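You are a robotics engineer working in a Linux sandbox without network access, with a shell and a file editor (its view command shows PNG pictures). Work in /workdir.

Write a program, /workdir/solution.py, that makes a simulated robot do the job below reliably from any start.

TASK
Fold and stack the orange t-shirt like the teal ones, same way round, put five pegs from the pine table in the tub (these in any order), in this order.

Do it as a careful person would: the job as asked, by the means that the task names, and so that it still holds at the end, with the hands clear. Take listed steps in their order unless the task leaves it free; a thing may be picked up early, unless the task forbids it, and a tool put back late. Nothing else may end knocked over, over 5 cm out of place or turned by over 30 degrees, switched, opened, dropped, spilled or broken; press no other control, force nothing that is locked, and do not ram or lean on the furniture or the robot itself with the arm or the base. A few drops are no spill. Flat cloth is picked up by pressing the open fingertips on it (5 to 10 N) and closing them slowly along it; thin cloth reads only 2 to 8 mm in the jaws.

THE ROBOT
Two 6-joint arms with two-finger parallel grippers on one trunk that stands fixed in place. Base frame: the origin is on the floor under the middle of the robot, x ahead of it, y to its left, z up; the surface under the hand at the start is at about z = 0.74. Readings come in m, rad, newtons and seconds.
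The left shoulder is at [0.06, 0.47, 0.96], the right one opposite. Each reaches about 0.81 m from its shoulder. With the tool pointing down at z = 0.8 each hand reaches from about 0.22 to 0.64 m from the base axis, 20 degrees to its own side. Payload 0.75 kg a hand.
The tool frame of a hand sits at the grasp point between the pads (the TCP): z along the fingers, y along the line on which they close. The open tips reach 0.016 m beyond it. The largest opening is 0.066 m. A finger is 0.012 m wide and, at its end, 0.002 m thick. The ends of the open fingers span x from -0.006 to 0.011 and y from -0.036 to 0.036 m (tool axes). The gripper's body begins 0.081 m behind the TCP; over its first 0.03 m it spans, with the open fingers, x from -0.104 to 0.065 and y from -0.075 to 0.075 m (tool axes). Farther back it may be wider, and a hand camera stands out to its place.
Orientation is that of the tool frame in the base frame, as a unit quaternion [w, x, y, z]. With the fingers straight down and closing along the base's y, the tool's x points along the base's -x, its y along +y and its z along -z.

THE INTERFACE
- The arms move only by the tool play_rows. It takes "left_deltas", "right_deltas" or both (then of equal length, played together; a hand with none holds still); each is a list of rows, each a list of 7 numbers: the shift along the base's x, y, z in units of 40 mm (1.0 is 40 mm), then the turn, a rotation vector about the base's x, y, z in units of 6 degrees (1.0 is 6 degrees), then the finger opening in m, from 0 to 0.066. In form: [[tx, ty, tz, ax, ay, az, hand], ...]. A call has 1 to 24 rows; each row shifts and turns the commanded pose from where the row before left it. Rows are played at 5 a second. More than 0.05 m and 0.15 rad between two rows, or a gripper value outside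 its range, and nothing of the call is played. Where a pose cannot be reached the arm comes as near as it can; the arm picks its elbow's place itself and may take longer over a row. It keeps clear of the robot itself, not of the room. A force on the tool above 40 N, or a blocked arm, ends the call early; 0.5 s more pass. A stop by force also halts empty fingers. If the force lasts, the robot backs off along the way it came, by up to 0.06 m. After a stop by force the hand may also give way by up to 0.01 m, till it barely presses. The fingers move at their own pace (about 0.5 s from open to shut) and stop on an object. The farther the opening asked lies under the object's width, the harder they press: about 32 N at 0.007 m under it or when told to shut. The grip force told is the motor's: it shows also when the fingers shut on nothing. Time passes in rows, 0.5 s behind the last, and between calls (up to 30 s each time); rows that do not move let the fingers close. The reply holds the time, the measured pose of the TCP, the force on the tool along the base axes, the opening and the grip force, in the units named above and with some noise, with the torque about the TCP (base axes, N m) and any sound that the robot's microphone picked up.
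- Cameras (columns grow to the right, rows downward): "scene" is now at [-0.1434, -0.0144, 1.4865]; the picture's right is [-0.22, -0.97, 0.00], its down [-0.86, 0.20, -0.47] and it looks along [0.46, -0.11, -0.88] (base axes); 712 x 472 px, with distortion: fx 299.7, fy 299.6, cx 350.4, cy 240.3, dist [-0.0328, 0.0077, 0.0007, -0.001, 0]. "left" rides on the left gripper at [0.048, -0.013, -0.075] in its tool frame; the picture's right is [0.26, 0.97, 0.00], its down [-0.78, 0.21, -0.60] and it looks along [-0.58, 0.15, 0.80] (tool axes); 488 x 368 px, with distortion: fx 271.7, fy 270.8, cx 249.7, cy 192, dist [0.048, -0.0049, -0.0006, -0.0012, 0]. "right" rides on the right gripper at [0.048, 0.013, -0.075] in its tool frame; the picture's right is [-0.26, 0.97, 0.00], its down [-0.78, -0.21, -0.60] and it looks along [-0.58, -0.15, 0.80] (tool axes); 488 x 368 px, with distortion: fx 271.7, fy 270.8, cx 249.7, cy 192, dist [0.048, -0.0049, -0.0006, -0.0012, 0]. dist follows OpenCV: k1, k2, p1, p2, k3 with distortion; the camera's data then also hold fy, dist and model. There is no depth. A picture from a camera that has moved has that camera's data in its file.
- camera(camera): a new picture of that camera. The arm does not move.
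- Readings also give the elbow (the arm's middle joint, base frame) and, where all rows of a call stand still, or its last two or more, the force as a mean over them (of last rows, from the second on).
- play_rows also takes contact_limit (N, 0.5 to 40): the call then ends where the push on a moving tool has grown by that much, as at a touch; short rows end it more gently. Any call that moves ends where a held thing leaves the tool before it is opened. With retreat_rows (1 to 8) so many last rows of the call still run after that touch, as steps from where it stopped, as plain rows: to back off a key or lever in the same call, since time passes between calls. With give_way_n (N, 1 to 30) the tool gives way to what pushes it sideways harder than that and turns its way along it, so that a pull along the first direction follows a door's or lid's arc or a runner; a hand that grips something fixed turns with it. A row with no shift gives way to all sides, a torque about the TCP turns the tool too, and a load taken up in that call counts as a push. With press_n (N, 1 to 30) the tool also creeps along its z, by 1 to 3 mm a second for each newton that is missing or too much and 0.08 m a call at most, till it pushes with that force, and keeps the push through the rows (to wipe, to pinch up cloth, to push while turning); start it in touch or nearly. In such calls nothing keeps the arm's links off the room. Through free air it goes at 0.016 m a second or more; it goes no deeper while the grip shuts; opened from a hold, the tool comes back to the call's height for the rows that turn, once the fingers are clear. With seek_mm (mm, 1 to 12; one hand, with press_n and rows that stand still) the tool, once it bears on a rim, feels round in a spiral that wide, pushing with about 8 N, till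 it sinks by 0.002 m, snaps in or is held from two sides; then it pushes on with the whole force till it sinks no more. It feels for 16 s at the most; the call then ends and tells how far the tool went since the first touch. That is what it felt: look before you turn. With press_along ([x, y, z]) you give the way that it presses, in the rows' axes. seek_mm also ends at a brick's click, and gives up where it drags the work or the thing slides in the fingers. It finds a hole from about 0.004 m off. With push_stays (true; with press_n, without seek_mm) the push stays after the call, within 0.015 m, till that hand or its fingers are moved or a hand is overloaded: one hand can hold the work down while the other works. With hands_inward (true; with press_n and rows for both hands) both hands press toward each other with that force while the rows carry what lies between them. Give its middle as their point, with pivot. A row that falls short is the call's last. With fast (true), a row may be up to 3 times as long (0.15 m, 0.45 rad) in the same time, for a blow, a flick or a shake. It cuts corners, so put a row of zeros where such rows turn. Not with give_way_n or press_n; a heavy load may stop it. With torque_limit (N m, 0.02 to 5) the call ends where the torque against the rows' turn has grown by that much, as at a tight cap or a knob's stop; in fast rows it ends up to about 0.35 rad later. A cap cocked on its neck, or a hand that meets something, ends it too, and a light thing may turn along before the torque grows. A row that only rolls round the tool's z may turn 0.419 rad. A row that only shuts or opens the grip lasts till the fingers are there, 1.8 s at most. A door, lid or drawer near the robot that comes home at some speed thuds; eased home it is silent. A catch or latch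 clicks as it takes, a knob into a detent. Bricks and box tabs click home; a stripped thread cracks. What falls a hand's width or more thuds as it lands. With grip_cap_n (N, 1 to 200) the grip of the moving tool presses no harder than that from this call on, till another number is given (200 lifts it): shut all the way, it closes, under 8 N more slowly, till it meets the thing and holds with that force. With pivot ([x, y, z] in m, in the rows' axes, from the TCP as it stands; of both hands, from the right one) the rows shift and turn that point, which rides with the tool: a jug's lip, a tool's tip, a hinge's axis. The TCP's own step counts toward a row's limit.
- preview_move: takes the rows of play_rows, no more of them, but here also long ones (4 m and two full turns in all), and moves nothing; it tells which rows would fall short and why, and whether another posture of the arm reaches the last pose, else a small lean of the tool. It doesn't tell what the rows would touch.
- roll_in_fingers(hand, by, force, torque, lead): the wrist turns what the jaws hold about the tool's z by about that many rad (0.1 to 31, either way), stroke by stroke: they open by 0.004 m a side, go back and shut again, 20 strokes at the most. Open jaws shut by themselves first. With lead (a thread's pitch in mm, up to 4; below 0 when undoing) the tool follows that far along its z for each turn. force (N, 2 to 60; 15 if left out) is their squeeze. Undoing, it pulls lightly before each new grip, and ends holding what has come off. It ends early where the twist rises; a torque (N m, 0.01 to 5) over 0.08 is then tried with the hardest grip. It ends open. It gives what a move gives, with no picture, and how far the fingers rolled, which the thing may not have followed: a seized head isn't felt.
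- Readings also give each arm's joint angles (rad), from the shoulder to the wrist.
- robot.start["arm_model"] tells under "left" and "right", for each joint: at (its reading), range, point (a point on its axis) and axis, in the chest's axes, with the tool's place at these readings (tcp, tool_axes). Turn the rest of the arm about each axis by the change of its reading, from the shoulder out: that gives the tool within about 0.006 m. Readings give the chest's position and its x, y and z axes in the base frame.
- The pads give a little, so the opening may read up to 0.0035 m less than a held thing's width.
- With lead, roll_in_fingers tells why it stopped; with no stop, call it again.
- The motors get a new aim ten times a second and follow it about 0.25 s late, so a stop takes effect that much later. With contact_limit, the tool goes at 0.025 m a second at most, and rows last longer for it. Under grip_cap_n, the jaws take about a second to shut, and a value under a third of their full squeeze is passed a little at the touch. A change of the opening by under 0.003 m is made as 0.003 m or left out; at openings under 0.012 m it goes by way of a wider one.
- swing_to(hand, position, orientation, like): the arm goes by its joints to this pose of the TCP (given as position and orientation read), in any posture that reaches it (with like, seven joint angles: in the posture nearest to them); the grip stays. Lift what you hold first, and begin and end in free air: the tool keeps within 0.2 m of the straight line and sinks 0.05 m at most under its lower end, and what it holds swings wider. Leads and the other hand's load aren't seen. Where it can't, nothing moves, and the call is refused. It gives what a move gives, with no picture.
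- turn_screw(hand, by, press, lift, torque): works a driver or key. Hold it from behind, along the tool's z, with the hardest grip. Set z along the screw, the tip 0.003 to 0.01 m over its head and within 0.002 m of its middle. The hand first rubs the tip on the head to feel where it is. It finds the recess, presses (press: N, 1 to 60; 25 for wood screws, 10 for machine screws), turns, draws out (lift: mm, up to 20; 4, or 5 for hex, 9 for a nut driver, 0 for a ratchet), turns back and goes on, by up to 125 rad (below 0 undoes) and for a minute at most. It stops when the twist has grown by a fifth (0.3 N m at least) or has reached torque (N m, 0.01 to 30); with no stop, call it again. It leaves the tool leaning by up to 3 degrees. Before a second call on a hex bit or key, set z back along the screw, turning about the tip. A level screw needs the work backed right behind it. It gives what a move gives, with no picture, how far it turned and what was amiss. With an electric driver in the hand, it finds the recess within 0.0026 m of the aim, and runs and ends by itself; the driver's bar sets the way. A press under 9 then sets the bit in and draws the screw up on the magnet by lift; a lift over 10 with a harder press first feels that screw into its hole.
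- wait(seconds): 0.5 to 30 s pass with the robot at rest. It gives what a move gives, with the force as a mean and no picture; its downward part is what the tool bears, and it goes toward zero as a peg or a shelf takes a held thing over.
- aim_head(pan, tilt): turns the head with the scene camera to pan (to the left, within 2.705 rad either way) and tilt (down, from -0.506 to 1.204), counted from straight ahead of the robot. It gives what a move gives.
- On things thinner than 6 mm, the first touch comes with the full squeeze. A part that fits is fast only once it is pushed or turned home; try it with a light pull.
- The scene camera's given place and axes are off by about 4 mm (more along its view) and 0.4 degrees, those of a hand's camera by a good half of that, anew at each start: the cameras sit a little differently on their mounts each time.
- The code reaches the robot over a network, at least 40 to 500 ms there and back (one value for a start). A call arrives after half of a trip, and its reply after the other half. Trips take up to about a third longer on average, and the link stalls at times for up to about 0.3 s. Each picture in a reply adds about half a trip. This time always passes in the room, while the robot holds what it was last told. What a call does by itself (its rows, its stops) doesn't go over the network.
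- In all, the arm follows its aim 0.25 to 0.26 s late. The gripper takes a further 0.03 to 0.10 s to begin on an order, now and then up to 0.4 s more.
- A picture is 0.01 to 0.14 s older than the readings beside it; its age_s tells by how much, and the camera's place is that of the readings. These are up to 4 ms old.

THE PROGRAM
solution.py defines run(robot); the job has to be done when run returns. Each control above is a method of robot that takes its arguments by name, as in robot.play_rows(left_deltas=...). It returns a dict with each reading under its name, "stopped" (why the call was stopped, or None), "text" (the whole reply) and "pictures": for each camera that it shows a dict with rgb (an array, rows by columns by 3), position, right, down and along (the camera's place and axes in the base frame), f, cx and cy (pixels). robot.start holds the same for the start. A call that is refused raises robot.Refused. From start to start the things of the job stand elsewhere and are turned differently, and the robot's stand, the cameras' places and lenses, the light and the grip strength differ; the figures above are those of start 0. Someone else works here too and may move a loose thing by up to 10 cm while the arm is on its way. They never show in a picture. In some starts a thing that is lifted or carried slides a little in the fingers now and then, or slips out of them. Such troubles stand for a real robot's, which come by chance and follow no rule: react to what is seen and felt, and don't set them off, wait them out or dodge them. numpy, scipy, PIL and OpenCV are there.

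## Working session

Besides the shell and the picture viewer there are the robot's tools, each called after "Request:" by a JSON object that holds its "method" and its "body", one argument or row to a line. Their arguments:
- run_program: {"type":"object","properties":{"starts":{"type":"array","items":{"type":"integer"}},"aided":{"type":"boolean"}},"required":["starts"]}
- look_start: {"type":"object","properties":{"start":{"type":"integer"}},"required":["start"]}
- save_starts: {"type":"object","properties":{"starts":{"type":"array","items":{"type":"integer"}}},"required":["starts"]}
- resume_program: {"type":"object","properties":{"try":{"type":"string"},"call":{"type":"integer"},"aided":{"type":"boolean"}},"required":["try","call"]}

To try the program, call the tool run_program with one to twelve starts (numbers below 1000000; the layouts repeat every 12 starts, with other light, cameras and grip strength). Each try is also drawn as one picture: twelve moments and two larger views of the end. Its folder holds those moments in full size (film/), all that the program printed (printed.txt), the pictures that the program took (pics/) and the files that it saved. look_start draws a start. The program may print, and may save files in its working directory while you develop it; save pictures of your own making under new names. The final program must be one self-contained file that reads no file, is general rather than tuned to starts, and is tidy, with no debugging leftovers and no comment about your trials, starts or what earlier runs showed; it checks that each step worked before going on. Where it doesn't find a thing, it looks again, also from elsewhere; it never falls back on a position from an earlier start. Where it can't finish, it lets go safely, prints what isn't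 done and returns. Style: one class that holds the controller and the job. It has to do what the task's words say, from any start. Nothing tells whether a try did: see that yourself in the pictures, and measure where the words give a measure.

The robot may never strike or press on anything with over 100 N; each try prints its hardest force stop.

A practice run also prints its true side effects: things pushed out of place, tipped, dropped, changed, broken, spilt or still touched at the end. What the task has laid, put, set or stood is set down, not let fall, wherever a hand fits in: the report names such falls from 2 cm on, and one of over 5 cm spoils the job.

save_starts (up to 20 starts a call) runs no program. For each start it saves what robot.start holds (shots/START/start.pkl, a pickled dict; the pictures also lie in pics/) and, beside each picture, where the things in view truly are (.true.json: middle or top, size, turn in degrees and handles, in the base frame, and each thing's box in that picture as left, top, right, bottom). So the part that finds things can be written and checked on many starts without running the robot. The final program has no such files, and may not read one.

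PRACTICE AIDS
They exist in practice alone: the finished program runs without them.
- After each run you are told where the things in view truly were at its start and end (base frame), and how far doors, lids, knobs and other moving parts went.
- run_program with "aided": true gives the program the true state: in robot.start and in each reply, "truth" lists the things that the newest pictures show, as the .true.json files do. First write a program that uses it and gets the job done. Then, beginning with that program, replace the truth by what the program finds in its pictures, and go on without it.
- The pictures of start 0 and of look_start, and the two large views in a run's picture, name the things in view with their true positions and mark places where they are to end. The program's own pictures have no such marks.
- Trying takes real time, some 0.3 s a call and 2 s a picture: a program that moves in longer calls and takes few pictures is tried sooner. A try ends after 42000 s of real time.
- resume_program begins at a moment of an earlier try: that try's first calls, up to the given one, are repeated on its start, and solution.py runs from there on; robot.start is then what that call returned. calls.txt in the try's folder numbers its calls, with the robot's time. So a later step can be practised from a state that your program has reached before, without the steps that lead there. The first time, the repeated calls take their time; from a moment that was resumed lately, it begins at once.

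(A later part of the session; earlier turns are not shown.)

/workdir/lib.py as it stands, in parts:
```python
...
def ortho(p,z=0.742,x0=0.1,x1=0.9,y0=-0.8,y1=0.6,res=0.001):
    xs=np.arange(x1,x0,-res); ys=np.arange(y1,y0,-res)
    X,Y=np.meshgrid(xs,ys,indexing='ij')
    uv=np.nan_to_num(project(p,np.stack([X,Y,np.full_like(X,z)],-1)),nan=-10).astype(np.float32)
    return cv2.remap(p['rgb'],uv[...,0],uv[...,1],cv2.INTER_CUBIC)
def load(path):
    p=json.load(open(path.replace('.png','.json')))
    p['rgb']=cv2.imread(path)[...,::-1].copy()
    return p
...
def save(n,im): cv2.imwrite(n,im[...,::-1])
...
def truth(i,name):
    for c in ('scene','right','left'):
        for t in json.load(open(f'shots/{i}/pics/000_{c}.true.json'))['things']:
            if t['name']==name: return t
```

View /workdir/runs/011_start24/film.png

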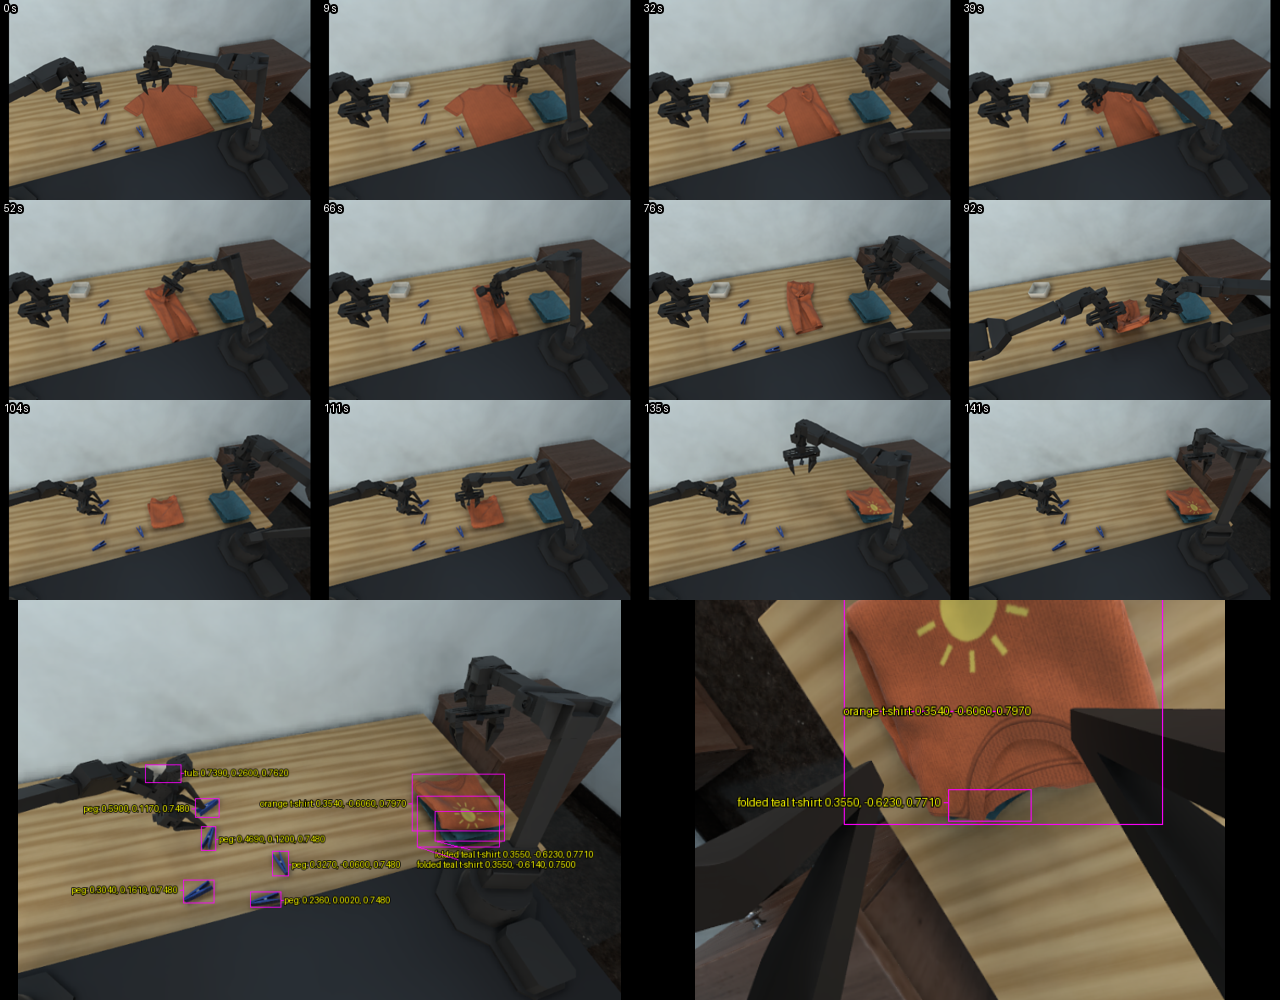

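```bash
cd /workdir; cat shots/0/pics/000_scene.true.json | python3 -c "
import json,sys
d=json.load(sys.stdin)
for t in d['things']: print(t)
print({k:v for k,v in d.items() if k!='things'})"; cat runs/011_start24/printed.txt | head; python3 - <<'E'
import pickle
s=pickle.load(open('shots/0/start.pkl','rb'))
print({k:(v if k not in('pictures',) else None) for k,v in s.items()})
E
```

```text
{'name': 'orange t-shirt', 'centre': [0.441, -0.265, 0.742], 'corners': [[0.228, -0.454, 0.742], [0.582, -0.504, 0.743], [0.529, -0.001, 0.743], [0.193, -0.123, 0.742]], 'top_z': 0.747, 'own_corners': [[0.228, -0.454, 0.742], [0.193, -0.123, 0.742], [0.529, -0.001, 0.743], [0.582, -0.504, 0.743]], 'lies_open': 1.0, 'neck': [0.643, -0.243, 0.742], 'box': [297, 131, 467, 248]}
{'name': 'peg', 'centre': [0.304, 0.161, 0.748], 'size': [0.072, 0.022, 0.016], 'yaw': 112.0, 'tilt': 0, 'foot_top_z': [0.74, 0.756], 'box': [239, 231, 266, 250]}
{'name': 'peg tub', 'top': [0.739, 0.26, 0.744], 'size': [0.104, 0.104], 'yaw': 75.0}
{'name': 'peg', 'centre': [0.327, -0.06, 0.748], 'size': [0.072, 0.022, 0.016], 'yaw': -169.0, 'tilt': 0, 'foot_top_z': [0.74, 0.756], 'box': [320, 208, 334, 231]}
{'name': 'peg', 'centre': [0.59, 0.117, 0.748], 'size': [0.072, 0.022, 0.016], 'yaw': -60.0, 'tilt': 0, 'foot_top_z': [0.74, 0.756], 'box': [248, 156, 270, 173]}
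{'name': 'peg', 'centre': [0.236, 0.002, 0.748], 'size': [0.072, 0.022, 0.016], 'yaw': 89.0, 'tilt': 0, 'foot_top_z': [0.74, 0.756], 'box': [299, 245, 327, 256]}
{'name': 'peg', 'centre': [0.469, 0.12, 0.748], 'size': [0.072, 0.022, 0.016], 'yaw': -23.0, 'tilt': 0, 'foot_top_z': [0.74, 0.756], 'box': [254, 182, 267, 204]}
{'time_s': 0.0}
{'stopped': None, 'text': 'time_s: 0.0\nleft_position: [0.3359, 0.1143, 1.0504]\nleft_orientation: [-0.003, 0.0, 1.0, 0.006]\nleft_contact_force: [-0.3, 0.6, 0.2]\nleft_torque: [-0.05, -0.03, -0.01]\nleft_opening: 0.0659\nleft_gripper_force: 0.0\nleft_joint angles: [0.911, 0.332, 0.0, 1.154, 0.0, 1.672, 0.911]\nleft_elbow: [0.154, 0.3482, 1.2239]\nright_position: [0.3257, -0.1389, 1.0597]\nright_orientation: [-0.003, 0.0, 1.0, -0.004]\nright_contact_force: [-0.1, 0.6, 0.5]\nright_torque: [-0.03, 0.0, -0.04]\nright_opening: 0.0659\nright_gripper_force: 0.0\nright_joint angles: [0.894, 0.236, 0.0, 1.264, 0.0, 1.655, 0.894]\nright_elbow: [0.14, -0.3701, 1.2381]\nchest position: [0.0, -0.0001, 0.96]\nchest axes: [[1.0, -0.0004, 0.0], [0.0004, 1.0, 0.0], [0.0, 0.0, 1.0]]\nhead pan, tilt: [-0.223, 1.077]', 'time_s': 0.0, 'left_position': [0.3359, 0.1143, 1.0504], 'left_orientation': [-0.003, 0.0, 1.0, 0.006], 'left_contact_force': [-0.3, 0.6, 0.2], 'left_torque': [-0.05, -0.03, -0.01], 'left_opening': 0.0659, 'left_gripper_force': 0.0, 'left_joint angles': [0.911, 0.332, 0.0, 1.154, 0.0, 1.672, 0.911], 'left_elbow': [0.154, 0.3482, 1.2239], 'right_position': [0.3257, -0.1389, 1.0597], 'right_orientation': [-0.003, 0.0, 1.0, -0.004], 'right_contact_force': [-0.1, 0.6, 0.5], 'right_torque': [-0.03, 0.0, -0.04], 'right_opening': 0.0659, 'right_gripper_force': 0.0, 'right_joint angles': [0.894, 0.236, 0.0, 1.264, 0.0, 1.655, 0.894], 'right_elbow':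 [0.14, -0.3701, 1.2381], 'chest position': [0.0, -0.0001, 0.96], 'chest axes': [[1.0, -0.0004, 0.0], [0.0004, 1.0, 0.0], [0.0, 0.0, 1.0]], 'head pan, tilt': [-0.223, 1.077], 'pictures': None, 'arm_model': {'left': {'at': [0.91159, 0.33144, 0.0, 1.15279, -0.00052, 1.67203, 0.91054], 'range': [[-3.05433, 3.05433], [-1.81514, 1.22173], [0.0, 0.0], [0.03491, 3.10669], [-3.05433, 3.05433], [-1.8326, 2.19911], [-3.05433, 3.05433]], 'point': [[0.06, 0.47, -0.048], [0.06, 0.47, 0.0], [0.06, 0.47, 0.0], [0.1543, 0.3483, 0.2643], [0.2763, 0.1908, 0.2816], [0.3373, 0.1121, 0.2902], [0.3364, 0.1133, 0.1855]], 'axis': [[0.0, 0.0, -1.0], [0.7905, 0.6125, 0.0], [0.0, 0.0, 0.0], [0.7905, 0.6125, 0.0], [-0.6102, 0.7875, -0.0865], [0.7905, 0.6125, 0.0005], [0.0086, -0.0119, 0.9999]], 'slides': [False, False, False, False, False, False, False], 'tcp': [0.3357, 0.1144, 0.0905], 'tool_axes': [[-1.0, 0.0001, 0.0078], [0.0002, 0.9999, 0.0119], [-0.0078, 0.0119, -0.9999]]}, 'right': {'at': [0.89431, 0.2351, 0.0, 1.26362, 0.00035, 1.6544, 0.89361], 'range': [[-3.05433, 3.05433], [-1.81514, 1.22173], [0.0, 0.0], [0.03491, 3.10669], [-3.05433, 3.05433], [-1.8326, 2.19911], [-3.05433, 3.05433]], 'point': [[0.06, -0.47, -0.0481], [0.06, -0.47, 0.0], [0.06, -0.47, 0.0], [0.14, -0.3704, 0.2779], [0.2649, -0.2148, 0.2923], [0.3273, -0.137, 0.2995], [0.3265, -0.138, 0.1948]], 'axis': [[0.0, 0.0, 1.0], [-0.7798, 0.626, 0.0], [0.0, 0.0, 0.0], [-0.7798, 0.626, 0.0], [0.6244, 0.7778, 0.072], [-0.7798, 0.626, 0.0003], [-0.0075, -0.0088, -0.9999]], 'slides': [False, False, False, False, False, False, False], 'tcp': [0.3259, -0.1388, 0.0998], 'tool_axes': [[-1.0, 0.0001, 0.0067], [0.0001, 1.0, -0.0088], [-0.0067, -0.0088, -0.9999]]}}}
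```

```bash
cd /workdir; python3 - <<'E'
import glob,json
from lib import *
ims=[]
for st in (0,7,8,12,19,20,24,31):
    fs=[f for f in sorted(glob.glob(f'runs/011_start{st}/pics/*_right.png')) if '/000_' not in f and json.load(open(f.replace('.png','.json')))['position'][2]>0.95]
    p=load(fs[0]); im=p['rgb'].astype(np.float32); im*=200/np.percentile(im[...,0],90); im=np.clip(im,0,255).astype(np.uint8)
    im=np.ascontiguousarray(im[::-1,::-1]); cv2.putText(im,str(st),(3,14),0,0.5,(0,0,255),2); ims.append(im)
save('pics/a.png',np.vstack([np.hstack(ims[:4]),np.hstack(ims[4:])]))
E
which gcc cc g++ clang tcc; nproc
```

```text
2which: no gcc in (/usr/local/sbin:/usr/local/bin:/usr/sbin:/usr/bin:/sbin:/bin)
which: no cc in (/usr/local/sbin:/usr/local/bin:/usr/sbin:/usr/bin:/sbin:/bin)
which: no g++ in (/usr/local/sbin:/usr/local/bin:/usr/sbin:/usr/bin:/sbin:/bin)
which: no clang in (/usr/local/sbin:/usr/local/bin:/usr/sbin:/usr/bin:/sbin:/bin)
which: no tcc in (/usr/local/sbin:/usr/local/bin:/usr/sbin:/usr/bin:/sbin:/bin)
```

View /workdir/pics/a.png

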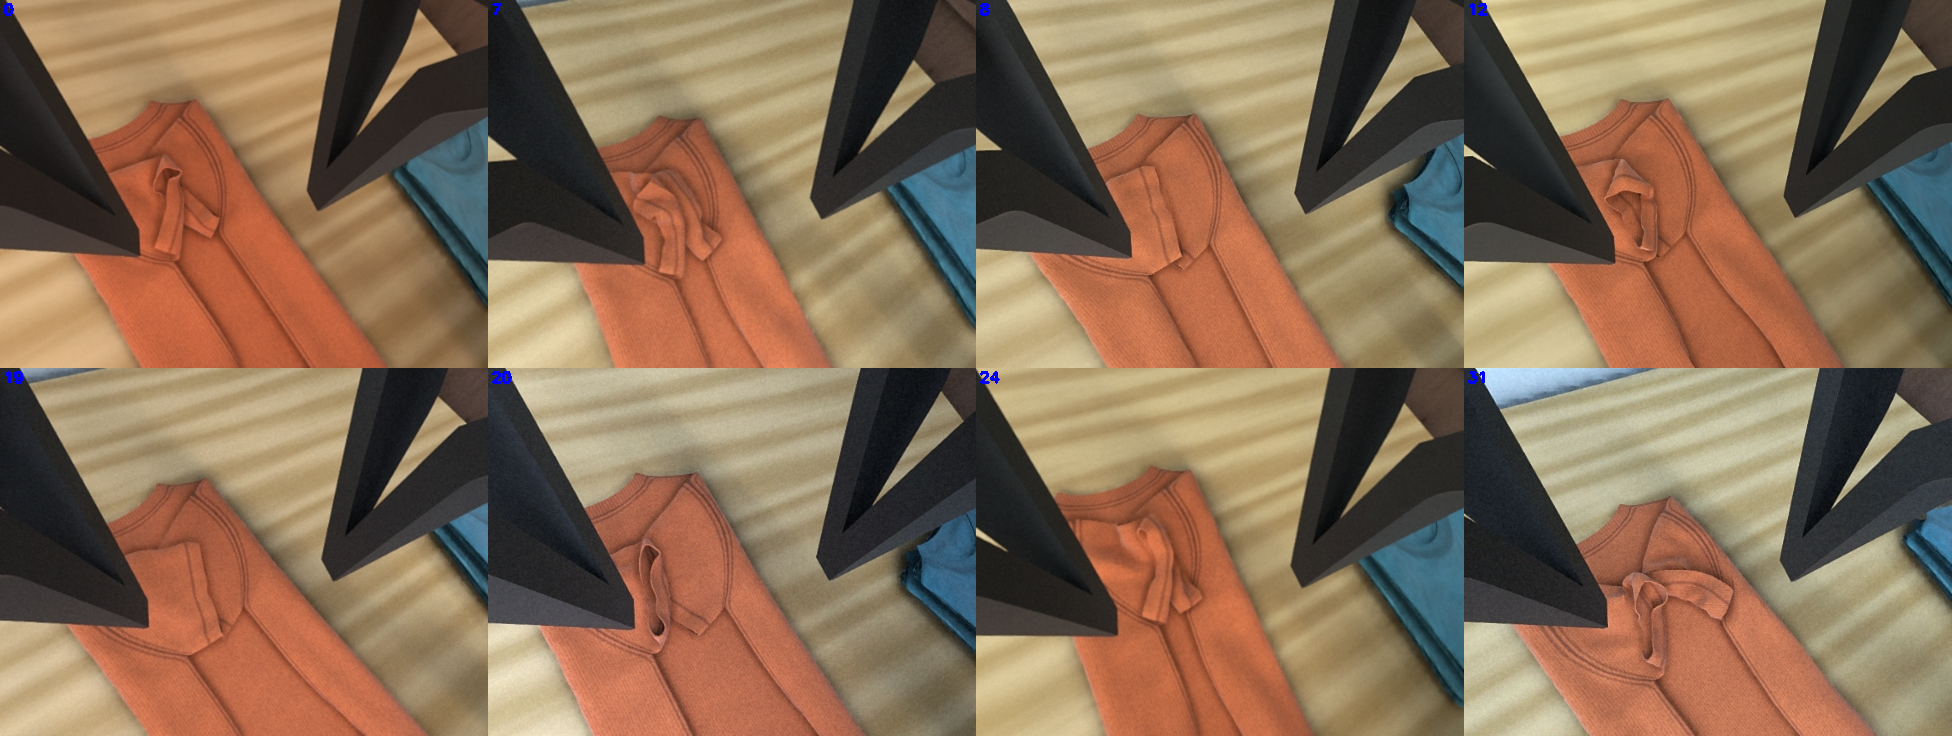

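```bash
cd /workdir; for i in 0 7 8 12 19 20 24 31; do echo == $i; grep -h -A1 "EDGE R" runs/011_start$i/log.txt; grep -h "SHIRT \(right\|left\|slid\|lifted\|half\) own" runs/011_start$i/log.txt | sed 's/ //g; s/centre.*//' ; done; BOX=0.15,0.78,-0.45,0.02 RES=0.0022 python3 mont.py pics/a.png o 12 011_start0:2,3,6 011_start7:2,3,6 011_start8:2,3,6 011_start12:2,3,6 011_start19:2,3,6 011_start20:2,3,6 011_start24:2,3,6 011_start31:2,3,6; python3 -c "
import cv2; im=cv2.imread('pics/a.png'); print(im.shape)"
```

```text
== 0
   EDGE R [0.09, 0.09, 0.091, 0.093, 0.095, 0.101, 0.105] 
   EDGE L [0.09, 0.092, 0.093, 0.095, 0.094, 0.094, 0.094]
SHIRTrightown[[0.014,-0.033,0.007],[0.008,0.16,0.002],[0.354,0.244,0.001],[0.374,0.015,0.018]]neck[0.437,-0.009,0.002]top0.769open0.79
SHIRTleftown[[0.019,-0.027,0.008],[0.031,0.072,0.006],[0.372,-0.03,0.039],[0.385,-0.012,0.016]]neck[0.443,-0.011,0.002]top0.782open0.54
SHIRTslidown[[0.006,-0.032,0.012],[0.014,0.068,0.006],[0.328,-0.06,0.039],[0.344,-0.048,0.016]]neck[0.399,-0.063,0.002]top0.782open0.51
SHIRTliftedown[[-0.097,-0.04,0.231],[-0.084,0.063,0.189],[0.126,-0.059,0.04],[0.142,-0.045,0.017]]neck[0.204,-0.044,0.002]top0.977open0.39
SHIRThalfown[[0.424,0.007,0.004],[0.365,0.106,0.033],[0.352,-0.03,0.018],[0.355,-0.014,0.01]]neck[0.414,-0.012,0.002]top0.786open0.29
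== 7
   EDGE R [0.07, 0.074, 0.077, 0.084, 0.088, 0.092, 0.094] 
   EDGE L [0.092, 0.093, 0.093, 0.092, 0.09, 0.093, 0.093]
SHIRTrightown[[0.027,-0.046,0.006],[0.015,0.165,0.002],[0.361,0.252,0.002],[0.386,0.007,0.021]]neck[0.446,-0.001,0.002]top0.767open0.78
SHIRTleftown[[0.016,-0.038,0.006],[0.018,0.083,0.011],[0.351,0.019,0.032],[0.373,-0.022,0.014]]neck[0.43,-0.0,0.002]top0.787open0.51
SHIRTslidown[[0.03,-0.065,0.006],[0.009,0.055,0.008],[0.344,0.023,0.031],[0.363,-0.02,0.014]]neck[0.422,-0.002,0.002]top0.787open0.49
SHIRTliftedown[[-0.052,-0.063,0.218],[-0.072,0.058,0.202],[0.153,0.017,0.03],[0.18,-0.021,0.014]]neck[0.235,0.008,0.002]top0.976open0.38
SHIRThalfown[[0.405,-0.057,0.02],[0.351,0.048,0.038],[0.354,0.009,0.013],[0.366,-0.026,0.012]]neck[0.422,0.004,0.002]top0.797open0.26
== 8
   EDGE R [0.072, 0.08, 0.088, 0.099, 0.107, 0.12, 0.131] 
   EDGE L [0.092, 0.093, 0.094, 0.092, 0.092, 0.094, 0.094]
SHIRTrightown[[0.001,-0.02,0.006],[-0.006,0.172,0.002],[0.341,0.254,0.002],[0.355,0.023,0.017]]neck[0.423,0.0,0.002]top0.767open0.81
SHIRTleftown[[0.007,0.008,0.007],[0.025,0.092,0.012],[0.372,-0.028,0.016],[0.356,0.012,0.013]]neck[0.425,-0.01,0.002]top0.768open0.54
SHIRTslidown[[0.001,0.015,0.007],[0.011,0.086,0.01],[0.305,-0.075,0.016],[0.309,-0.033,0.013]]neck[0.36,-0.082,0.002]top0.787open0.47
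SHIRTliftedown[[-0.114,-0.007,0.246],[-0.088,0.085,0.222],[0.106,-0.055,0.016],[0.093,-0.014,0.012]]neck[0.162,-0.037,0.002]top0.998open0.36
SHIRThalfown[[0.403,0.032,0.007],[0.366,0.116,0.021],[0.351,-0.041,0.009],[0.342,0.002,0.009]]neck[0.403,-0.028,0.002]top0.786open0.31
== 12
   EDGE R [0.079, 0.084, 0.089, 0.091, 0.094, 0.099, 0.104] 
   EDGE L [0.088, 0.09, 0.092, 0.095, 0.093, 0.095, 0.095]
SHIRTrightown[[0.02,-0.06,0.006],[0.008,0.158,0.002],[0.353,0.244,0.001],[0.367,0.036,0.014]]neck[0.439,-0.008,0.002]top0.767open0.79
SHIRTleftown[[0.026,-0.055,0.006],[0.03,0.075,0.012],[0.36,-0.009,0.042],[0.376,0.028,0.011]]neck[0.445,-0.011,0.002]top0.782open0.54
SHIRTslidown[[0.015,-0.065,0.006],[0.008,0.068,0.008],[0.336,-0.012,0.043],[0.355,0.023,0.01]]neck[0.421,-0.022,0.002]top0.783open0.54
SHIRTliftedown[[-0.077,-0.072,0.207],[-0.105,0.052,0.176],[0.14,-0.035,0.043],[0.158,0.004,0.012]]neck[0.233,-0.029,0.002]top0.967open0.43
SHIRThalfown[[0.414,-0.054,0.013],[0.392,0.054,0.011],[0.359,-0.01,0.026],[0.364,0.028,0.01]]neck[0.436,-0.011,0.002]top0.785open0.31
== 19
   EDGE R [0.094, 0.094, 0.097, 0.101, 0.105, 0.109, 0.113] 
   EDGE L [0.1, 0.1, 0.096, 0.095, 0.093, 0.093, 0.093]
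SHIRTrightown[[0.008,-0.081,0.007],[0.004,0.16,0.002],[0.35,0.242,0.002],[0.356,0.028,0.013]]neck[0.433,-0.012,0.002]top0.765open0.81
SHIRTleftown[[0.013,-0.075,0.007],[0.021,0.082,0.006],[0.363,-0.051,0.017],[0.356,0.011,0.013]]neck[0.438,-0.024,0.002]top0.765open0.57
SHIRTslidown[[0.013,-0.093,0.007],[-0.002,0.059,0.006],[0.335,-0.054,0.018],[0.334,0.008,0.013]]neck[0.41,-0.034,0.002]top0.769open0.54
SHIRTliftedown[[-0.075,-0.092,0.213],[-0.084,0.048,0.203],[0.138,-0.051,0.018],[0.133,0.009,0.013]]neck[0.221,-0.014,0.002]top0.973open0.42
SHIRThalfown[[0.417,-0.068,0.018],[0.396,0.069,0.01],[0.36,-0.034,0.012],[0.354,0.028,0.012]]neck[0.438,0.003,0.002]top0.781open0.32
== 20
   EDGE R [0.089, 0.091, 0.095, 0.1, 0.105, 0.113, 0.119] 
   EDGE L [0.119, 0.116, 0.11, 0.106, 0.1, 0.095, 0.092]
SHIRTrightown[[-0.001,-0.083,0.007],[-0.005,0.172,0.002],[0.34,0.257,0.002],[0.35,0.022,0.009]]neck[0.427,0.005,0.002]top0.763open0.84
SHIRTleftown[[0.0,-0.058,0.007],[0.017,0.106,0.006],[0.362,-0.015,0.026],[0.353,0.022,0.01]]neck[0.43,0.003,0.002]top0.781open0.59
SHIRTslidown[[-0.003,-0.062,0.007],[-0.0,0.078,0.006],[0.293,-0.084,0.015],[0.308,-0.032,0.01]]neck[0.372,-0.077,0.002]top0.785open0.5
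SHIRTliftedown[[-0.095,-0.058,0.25],[-0.105,0.076,0.223],[0.091,-0.074,0.016],[0.091,-0.02,0.011]]neck[0.17,-0.039,0.002]top1.011open0.38
SHIRThalfown[[0.396,-0.072,0.005],[0.377,0.078,0.007],[0.342,-0.077,0.011],[0.347,-0.022,0.009]]neck[0.422,-0.048,0.002]top0.786open0.35
== 24
   EDGE R [0.069, 0.073, 0.075, 0.078, 0.083, 0.087, 0.092] 
   EDGE L [0.089, 0.094, 0.093, 0.092, 0.09, 0.091, 0.093]
SHIRTrightown[[0.021,-0.042,0.006],[0.01,0.165,0.002],[0.357,0.249,0.002],[0.375,0.014,0.026]]neck[0.44,-0.005,0.002]top0.775open0.77
SHIRTleftown[[0.031,-0.032,0.006],[0.035,0.077,0.006],[0.379,-0.013,0.049],[0.388,-0.021,0.015]]neck[0.446,-0.002,0.002]top0.794open0.49
SHIRTslidown[[0.031,-0.061,0.006],[0.012,0.045,0.006],[0.35,-0.012,0.047],[0.356,-0.021,0.015]]neck[0.414,-0.01,0.002]top0.793open0.46
SHIRTliftedown[[-0.076,-0.064,0.208],[-0.084,0.042,0.187],[0.159,-0.02,0.047],[0.172,-0.025,0.015]]neck[0.229,0.001,0.002]top0.973open0.38
SHIRThalfown[[0.422,-0.059,0.024],[0.422,0.042,0.021],[0.354,-0.021,0.029],[0.358,-0.019,0.013]]neck[0.413,0.002,0.002]top0.782open0.27
== 31
   EDGE R [0.097, 0.1, 0.102, 0.111, 0.115, 0.12, 0.12] 
   EDGE L [0.094, 0.097, 0.095, 0.093, 0.092, 0.092, 0.092]
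SHIRTrightown[[0.001,-0.041,0.007],[-0.004,0.173,0.002],[0.343,0.254,0.002],[0.357,0.024,0.017]]neck[0.425,-0.001,0.002]top0.768open0.8
SHIRTleftown[[0.003,-0.039,0.007],[0.011,0.088,0.006],[0.344,-0.014,0.041],[0.34,-0.012,0.02]]neck[0.425,-0.003,0.002]top0.786open0.57
SHIRTslidown[[0.009,-0.054,0.007],[0.001,0.073,0.006],[0.33,-0.019,0.042],[0.326,-0.016,0.021]]neck[0.41,-0.017,0.002]top0.786open0.55
SHIRTliftedown[[-0.09,-0.068,0.204],[-0.082,0.057,0.195],[0.159,-0.034,0.04],[0.154,-0.029,0.019]]neck[0.24,-0.019,0.002]top0.96open0.44
SHIRThalfown[[0.392,0.006,0.043],[0.387,0.106,0.012],[0.355,0.005,0.02],[0.34,0.011,0.008]]neck[0.422,0.024,0.002]top0.79open0.32
(574, 2568, 3)
```

View /workdir/pics/a.png

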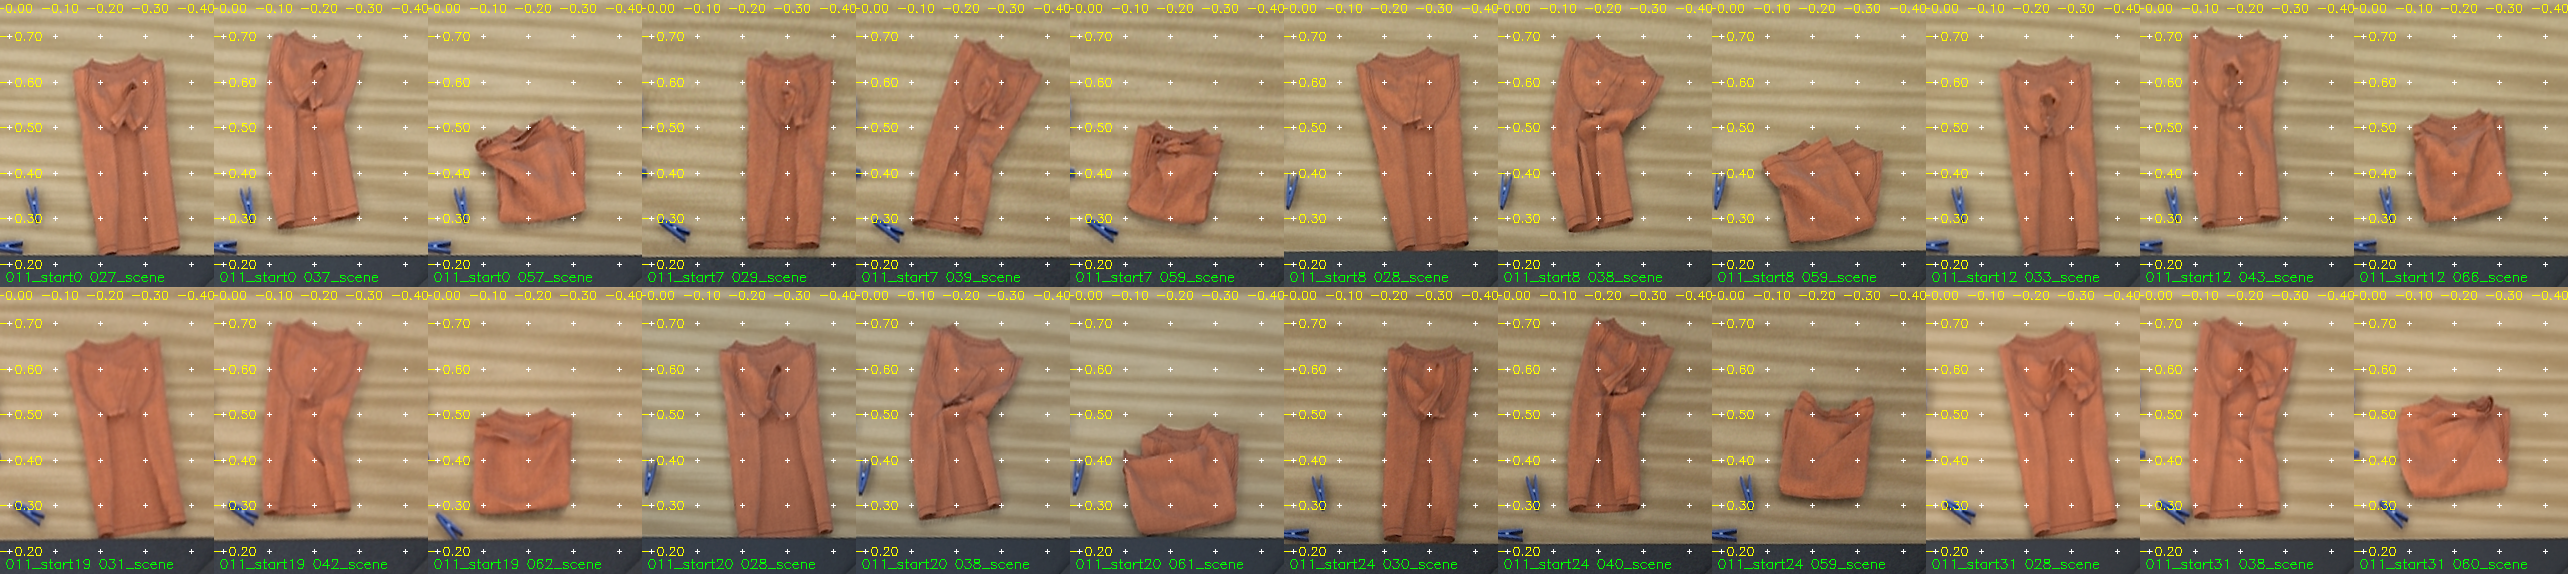

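```bash
cd /workdir; ls runs | sed 's/_start.*//' | sort | uniq -c | tr '\n' ' '; echo; cat dev/e5.py | tail -64; for i in 0 7 8 13; do ls runs/009_start$i/pics/*scene.png | wc -l; done
```

```text
      1 002       1 003       4 004      12 006       1 007      12 008      12 009      12 010      12 011 
def hem(s,V):
    h='right'; a=s.xy(V['hL'],0); b=s.xy(0.43-V['hL'],0)
    l0=-s.u*D(np.interp(a[0],[0.2,0.26],[22,0]))
    ok=s.pinch(h,a,orient(s.a,l0),V['hw'],hover=0.07,low=0.03)
    s.roll(h,b,s.a,s.a,l0,np.zeros(2),V['hh'],0.025)
    c=s.ctip(h); s.play({h:[(c,s.cmd[h][1],0.02)]},'open')
    p=c[:2]-0.03*s.u
    s.go(h,(c+[0,0,0.025],None,None),(xyz(p,0.11),orient(s.a,s.lean_for(h,p,0.11)),None),tag='away')
    s.park(); s.look('scene'); s.shirt('half')
def edge(s,pts,n,h=0.012):
    d=s.view.edges(np.array([s.xy(*p) for p in pts]),np.tile(n,(len(pts),1)),h,0.04,0.04)
    return float(np.nan_to_num(np.nanmedian(d)))
def path(s,h,pts,cams=('left','scene'),step=0.035):
    for seg in pts:
        s.go(h,*seg,step=step,tag='carry'); s.look(*cams)
def transfer(s,V):
    h='right'; t=s.known['pile']; C=np.array(t['centre'][:2]); A=D(t['yaw']+90); U=unit(A); W=perp(U)
    P=lambda u,v,z: xyz(C+u*U+v*W,z)
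    uf=0.215-edge(s,[(0.215,v) for v in (-0.03,-0.015,0,0.015,0.03)],-s.u)
    vl=0.095+edge(s,[(u,0.095) for u in (0.28,0.3,0.32,0.34)],s.v); vr=-0.095-edge(s,[(u,-0.095) for u in (0.28,0.3,0.32,0.34)],-s.v)
    say('   PACK',uf,vl,vr); vm=(vl+vr)/2; um=(uf+0.44)/2; m=V['m']; w=V['tw']; L=V['tL']
    s.go('left',(xyz((0.42,0.05),0.16),orient(-np.pi/2,(0,-D(40))),0.066))
    if m=='T1':
        y=s.a+(0 if V.get('pleat') else np.pi/2); ln=V['pl']
        a=s.xy(uf+(0.015 if V.get('pleat') else L-w/2*np.cos(ln)),vm)
        s.pinch(h,a,orient(y,s.u*ln),w,h0=0.003+w/2*np.sin(ln),hover=0.1,low=0.045); s.look(h)
        q=s.xy(uf+0.1,vm); hl=V['hl']; y1=A-(np.pi if V.get('pleat') else np.pi/2); far=V['far']
        if V.get('pleat'): y1=A+np.pi*0.8
        path(s,h,[[(xyz(a,0.03),None,0),(xyz(s.xy(uf+0.03,vm),0.12),orient(y,s.u*ln*0.5),0),(xyz(q,0.22),orient(y,-s.u*hl),0),(xyz(q-[0.05,0.03],0.3),None,0)],
          [((xyz(q,0.3)+P(far,0,0.3))/2,orient((y+y1)/2,-unit((y+y1)/2-np.pi/2)*hl),0),(P(far,0,0.3),orient(y1,U*hl),0)],
          [(P(far-0.01,0,0.26 if far<0.13 else 0.23),None,0),(P(0.04,0,0.19),None,0)],
          [(P(-0.05,0,0.125),orient(y1),0),(P(-0.105,0,0.07),orient(y1),0)]])
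    elif m=='T2':
        a=s.xy(um,vl-L+w/2); H=V['H']
        s.pinch(h,a,orient(s.a),w,h0=0.005,hover=0.1,low=0.05); s.look(h)
        path(s,h,[[(xyz(a,0.03),None,0),(xyz(s.xy(um,vl-0.05),min(H,0.11)),None,0),(xyz(s.xy(um,vl-0.15),H),None,0)],
          [(xyz(s.xy(um,vl-0.26),H+0.01),None,0)],
          [(P(0,0.07,max(H+0.02,0.11)),orient(A),0)],
          [(P(0,-0.02,0.06+H*0.4),orient(A,W*D(20)),0),(P(0,-0.085,0.07),orient(A,W*D(35)),0)]])
    else:
        H=V['H']; cu,cv=V['at']; n=np.array([cu,cv])/np.hypot(cu,cv)
        e=np.array([um+cu*(um-uf),vm+cv*(vl-vm)]); ln=V['pl']; nn=n[0]*s.u+n[1]*s.v; y=ang(nn)+np.pi/2
        a=s.xy(*(e-n*(L-w/2*np.cos(ln))))
        s.pinch(h,a,orient(y,-nn*ln),w,h0=0.005+w/2*np.sin(ln),hover=0.1,low=0.05); s.look(h)
        b=P(cu*0.1,cv*0.085,0.068); a3=xyz(a,H); b3=b.copy(); b3[2]=TABLE+H; f=lambda k:a3+(b3-a3)*k
        if cv==0:
            segs=[[(xyz(a,0.03),None,0),(xyz(a-[0.01,0.06],0.04),orient(y+D(40)),0),(P(0.17,0.1,H),orient(y+D(70)),0)],[(P(0.1,0.03,H),orient(y+D(45)),0)],[(P(0.02,0,H),orient(y+D(15)),0)],[(b,orient(y-s.a+A),0)]]
        else:
            segs=[[(xyz(a,0.025),None,0),(f(0.3),None,0)],[(f(0.55),None,0)],[(f(0.78),orient(y-s.a+A,-nn*ln*0.7),0)],[(b,orient(y-s.a+A,-nn*ln*(0.7 if cu==0 else 0)),0)]]
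        path(s,h,segs)
    c=s.ctip(h); s.play({h:[(c,s.cmd[h][1],0.035)]},'open')
    s.go(h,(c-s.cmd[h][1].apply([0,0,0.05]),None,None),(c+[0.02,0,0.16],None,None),tag='away')
    s.go(h,(xyz((0.42,-0.2),0.3),orient(0),0.066)); s.look('scene','left'); s.shirt('end')
    closeup(s,C)
def run(robot):
    s=C2(robot); s.frame()
    k=s.variant([0,1,7,8,12,13,19,20,24,25,31,32])
    V=dict(w=0.03,L=0.02,at=0.5,du=0.015,line=0.1,lean=D(35),hf=0.55,ro=0.012,sweep=0.04,hw=0.03,hL=0.012,hh=0.045)
    T=dict(m='T1',tw=0.05,tL=0.04,pl=0,hl=0,far=0.11)
    T.update([{},dict(pl=D(35)),dict(pleat=1,tw=0.04),dict(hl=D(35)),dict(hl=-D(35)),dict(far=0.19),dict(m='T2',H=0.09),dict(m='T2',H=0.23),
      dict(m='T3',H=0.075,at=(-1,-1)),dict(m='T3',H=0.11,at=(-1,-1),pl=D(30)),dict(m='T3',H=0.085,at=(0,-1),pl=D(35)),dict(m='T3',H=0.085,at=(-1,0),pl=D(30))][k])
    V.update([{},dict(hw=0.02),dict(hh=0.035),dict(hh=0.06)][k%4])
    say(V,T)
    sides(s,V); hem(s,V); transfer(s,T)
10
10
10
10
```

```bash
cd /workdir; cat dev/e6.py; ls runs/010_start0/pics/*.png | xargs -n1 basename | tr '\n' ' '
```

```text
def hem(s,V):
    h='right'; a=s.xy(V['hL'],0)
    l0=-s.u*D(np.interp(a[0],[0.2,0.26],[22,0]))
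    for _ in range(2):
        if s.pinch(h,s.xy(V['hL'],0),orient(s.a,l0),V['hw'],hover=0.07,low=0.03,poly=[[0,-0.06],[0,0.06]],h0=0.003): break
    b=s.xy(0.43-V['hL'],0)
    s.roll(h,b,s.a,s.a,l0,np.zeros(2),V['hh'],0.028,n=V['n'],rise=V['rise'],shots=V['shots'])
    c=s.ctip(h); s.play({h:[(c,s.cmd[h][1],max(0.02,V['hw']))]},'open')
    s.go(h,(c+[0,0,0.025],None,None),tag='away'); s.clear(h)
    s.park(); s.look('scene','left'); s.shirt('half')
def measure(s):
    uf=0.215-edge(s,[(0.215,v) for v in (-0.05,-0.03,-0.015,0,0.015,0.03,0.05)],-s.u,0.01)
    vl=0.095+edge(s,[(u,0.095) for u in (0.26,0.28,0.3,0.32,0.34)],s.v); vr=-0.095-edge(s,[(u,-0.095) for u in (0.26,0.28,0.3,0.32,0.34)],-s.v,0.025)
    say('   PACK',round(uf,3),round(vl,3),round(vr,3)); return uf,vl,vr
def transfer(s,V):
    h='right'; t=s.known['pile']; C=np.array(t['centre'][:2]); A=D(t['yaw']+90); U=unit(A); W=perp(U)
    P=lambda u,v,z: xyz(C+u*U+v*W,z)
    uf,vl,vr=measure(s); vm=(vl+vr)/2
    if V['slide']:
        p=s.xy(uf+0.04,vm); q=p-s.u*0.15-s.v*0.02
        s.slide(h,p,q,s.a,s.a,h0=0.008,low=0.05,how='force',force=V['slide']); s.move_frame(p,q,0); s.park(); s.look('scene'); s.shirt('slid raw')
        s.refit([[uf,vr],[uf,vl],[0.432,vl],[0.452,0.055],[0.435,0],[0.452,-0.055],[0.432,vr],[uf,vr]],0.012); s.shirt('slid')
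        uf,vl,vr=measure(s)
    um=(uf+0.44)/2; w=V['tw']; L=V['tL']; H=V['H']
    ln=V['pl']; a=s.xy(um,vl-L+w/2*np.cos(ln)); l0=s.lean_for(h,a,0.05,s.u,base=-s.v*ln)
    s.pinch(h,a,orient(s.a,l0),w,h0=0.006+w/2*np.sin(ln),hover=0.1,low=0.05,poly=[[uf+0.02,vl],[um+0.03,vl]],ph=0.018); s.look(h)
    a=s.ctip(h)[:2]; end=P(0,-0.085,0.068); via=P(0,0.12,0)
    pts=[(1-f)**2*a+2*f*(1-f)*via[:2]+f*f*end[:2] for f in np.linspace(0,1,200)]; S=np.r_[0,np.cumsum(np.linalg.norm(np.diff(pts,axis=0),axis=1))]; T=S[-1]
    way=[(xyz(a,0.02),None,0)]; n=int(T/0.03)
    for k in range(1,n+1):
        d=T*k/n; p=pts[min(199,np.searchsorted(S,d))]
        z=np.interp(d,[0,0.03,0.06,0.1,min(T-0.2,0.3),T-0.13,T],[0.02,0.6*H,0.85*H,H,max(H,0.11),max(H,0.11),0.068])
        way.append((xyz(p,z),orient(s.a+(A-s.a)*k/n,s.lean_for(h,p,z,base=np.interp(k/n,[0,1],[1,0])*-s.v*ln+W*D(35)*k/n)),0))
    for i,j in ((0,n//3),(n//3,2*n//3),(2*n//3,n+1)):
        s.go(h,*way[i:j],step=0.047,tag='carry'); s.look('left')
    c=s.ctip(h); s.play({h:[(c,s.cmd[h][1],0.035)]},'open')
    s.go(h,(c-s.cmd[h][1].apply([0,0,0.05]),None,None),(c+[0.02,-0.02,0.16],None,None),tag='away')
    s.go(h,(xyz((0.42,-0.2),0.3),orient(0),0.066)); s.look('scene','left'); s.shirt('end')
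    snap(s,C-[0.04,0],0.2)
def run(robot):
    s=C3(robot); s.frame()
    k=s.variant([0,1,7,8,12,13,19,20,24,25,31,32])
    V=dict(w=0.03,L=0.018,at=0.5,du=0.015,line=0.1,lean=D(35),hf=0.55,ro=0.012,sweep=0.04,end=0.016,more=0,stroke=0,ridge=0,
        hw=0.03,hL=0.012,hh=0.06,n=14,rise=0.25,shots=(5,10),tw=0.05,tL=0.04,pl=0,H=0.09,slide=0)
    V.update([{},dict(du=0),dict(du=0,more=0.015),dict(L=0.012),dict(hf=0.35,du=0.005),dict(stroke=0.01),dict(at=0.68,du=0.005),dict(ridge=1,sweep=0.01,ro=0.025),dict(lean=D(48),du=0.005),dict(end=0.03,hf=0.7,du=0.005),dict(stroke=0.005,du=0),dict(du=-0.015,sweep=0.055)][k])
    V.update([{},dict(hh=0.075),dict(hh=0.095),dict(hh=0.13,rise=0.4),dict(hh=0.19,rise=0.5),dict(hw=0.05),dict(hw=0.05,hh=0.09),dict(hw=0.066,hh=0.075),dict(hw=0.066,hh=0.13,rise=0.4),dict(n=9,shots=(),hh=0.07),dict(n=9,shots=(),hh=0.1),dict(hL=0.007,hw=0.022,hh=0.07)][k])
    V.update([{},dict(slide=5),dict(H=0.12),dict(slide=5,H=0.075),dict(pl=D(30)),dict(slide=3,tL=0.03,tw=0.045)][k%6])
    say(V)
    sides(s,V); snap(s,s.xy(0.25,0)); hem(s,V); snap(s,s.xy(0.25,0)); transfer(s,V)
000_left.png 000_right.png 000_scene.png 002_scene.png 004_right.png 014_scene.png 016_right.png 025_scene.png 027_right.png 029_right.png 037_left.png 039_left.png 042_left.png 048_scene.png 049_left.png 051_right.png 053_right.png 057_right.png 059_left.png 062_left.png 064_left.png 069_scene.png 070_left.png 072_right.png 
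```

```bash
cd /workdir; BOX=0.2,0.74,-0.44,-0.08 RES=0.0015 python3 mont.py pics/a.png o 8 $(for i in 0 1 7 8 12 13 19 20 24 25 31 32; do if [ $i = 31 -o $i = 13 ]; then echo 010_start$i:4,5; else echo 010_start$i:2,3; fi; done); python3 -c "
import cv2; im=cv2.imread('pics/a.png'); print(im.shape)"
```

```text
(1080, 1920, 3)
```

View /workdir/pics/a.png

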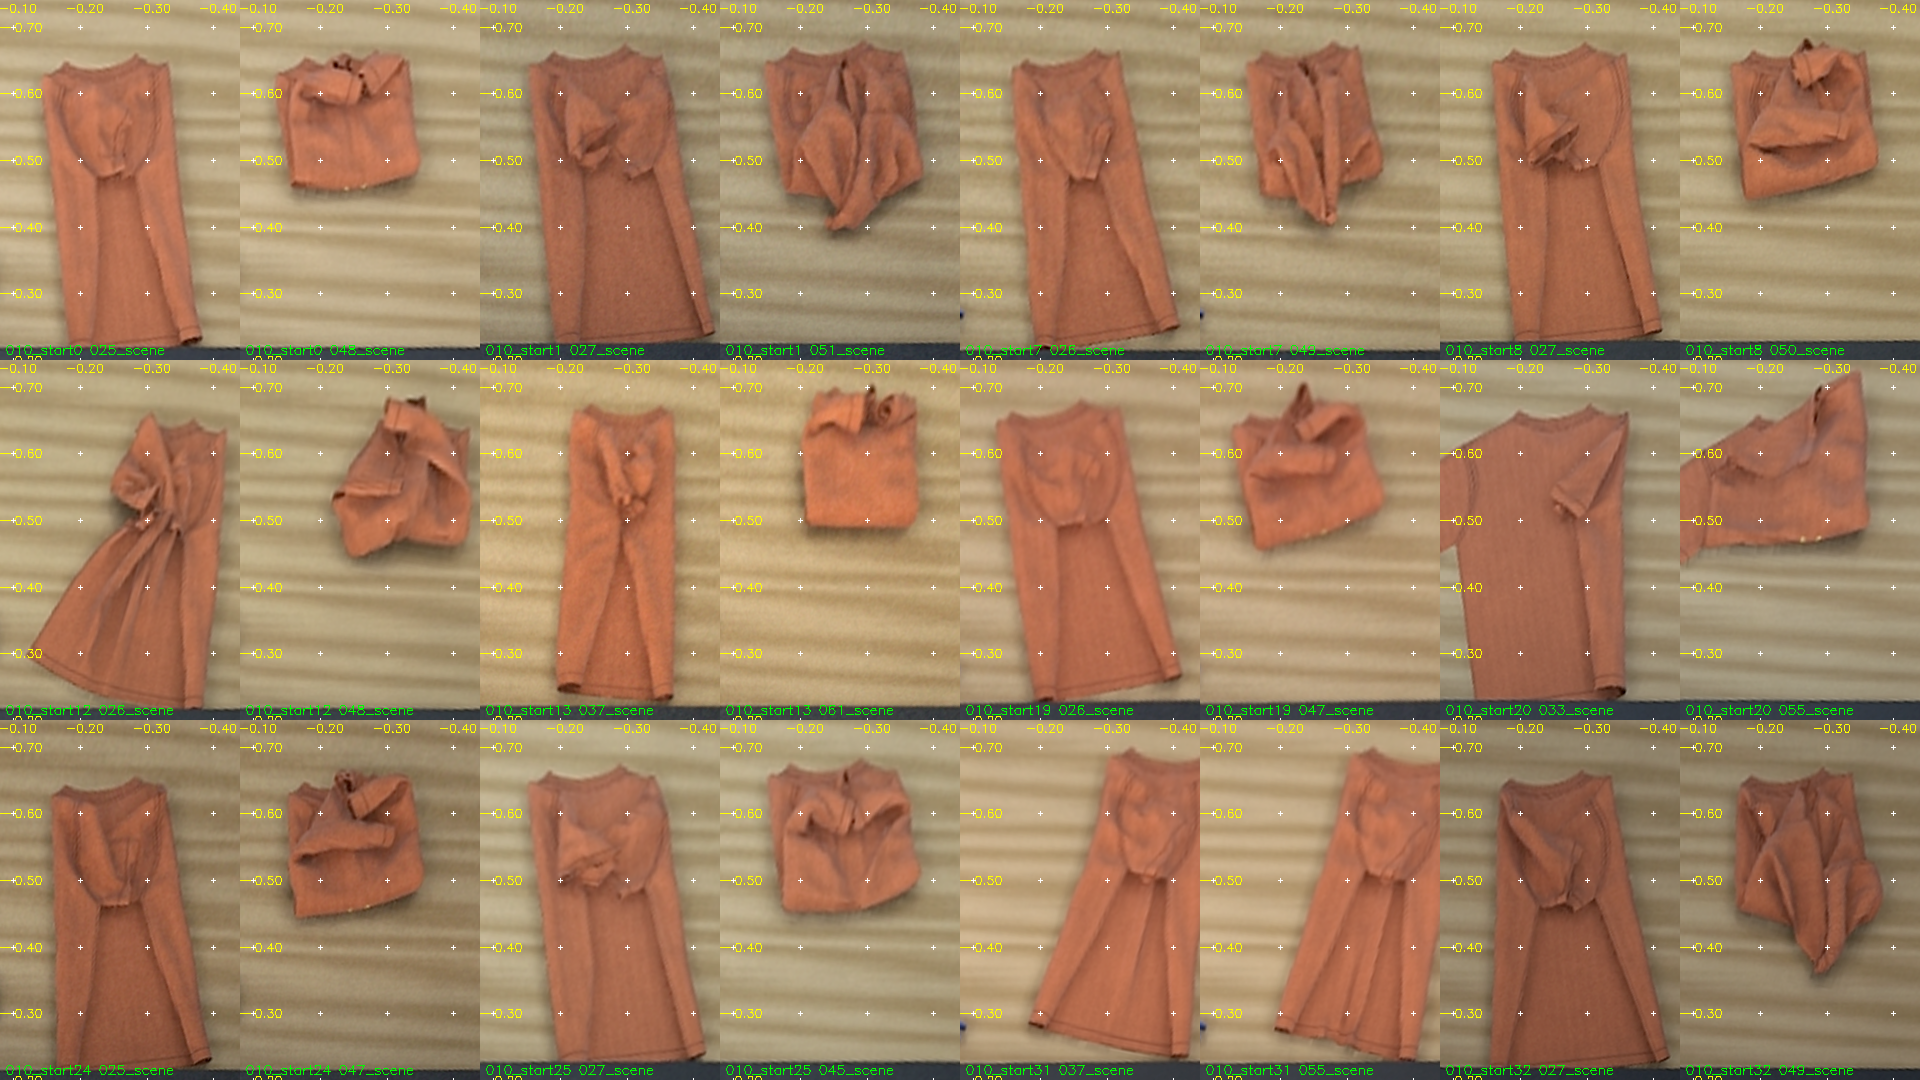

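```bash
cd /workdir; python3 - <<'E'
import glob,json
from lib import *
rows=[]
for st in (24,19):
    ims=[]
    fs=sorted(glob.glob(f'runs/011_start{st}/pics/*_left.png'))[-5:]
    for f in fs:
        im=load(f)['rgb'][::-1,::-1][40:330,94:394]; ims.append(cv2.resize(im,(380,368)))
    rows.append(np.hstack(ims))
ims=[]
for st in (24,19):
    p=load(sorted(glob.glob(f'runs/011_start{st}/pics/*_scene.png'))[-1]); t=truth(st,'folded teal t-shirt'); c=t['centre']
    ims.append(ortho(p,0.8,c[0]-0.2,c[0]+0.2,c[1]-0.2,c[1]+0.2,0.4/475)[:475,:475])
    p=load(sorted(glob.glob(f'runs/011_start{st}/pics/*_right.png'))[-1])
    ims.append(ortho(p,0.81,c[0]-0.2,c[0]+0.2,c[1]-0.2,c[1]+0.2,0.4/475)[:475,:475])
rows.append(np.hstack(ims))
save('pics/a.png',np.clip(np.vstack(rows)*1.25,0,255).astype(np.uint8))
E
```

```text
Traceback (most recent call last):
  File "<stdin>", line 12, in <module>
TypeError: 'NoneType' object is not subscriptable
```

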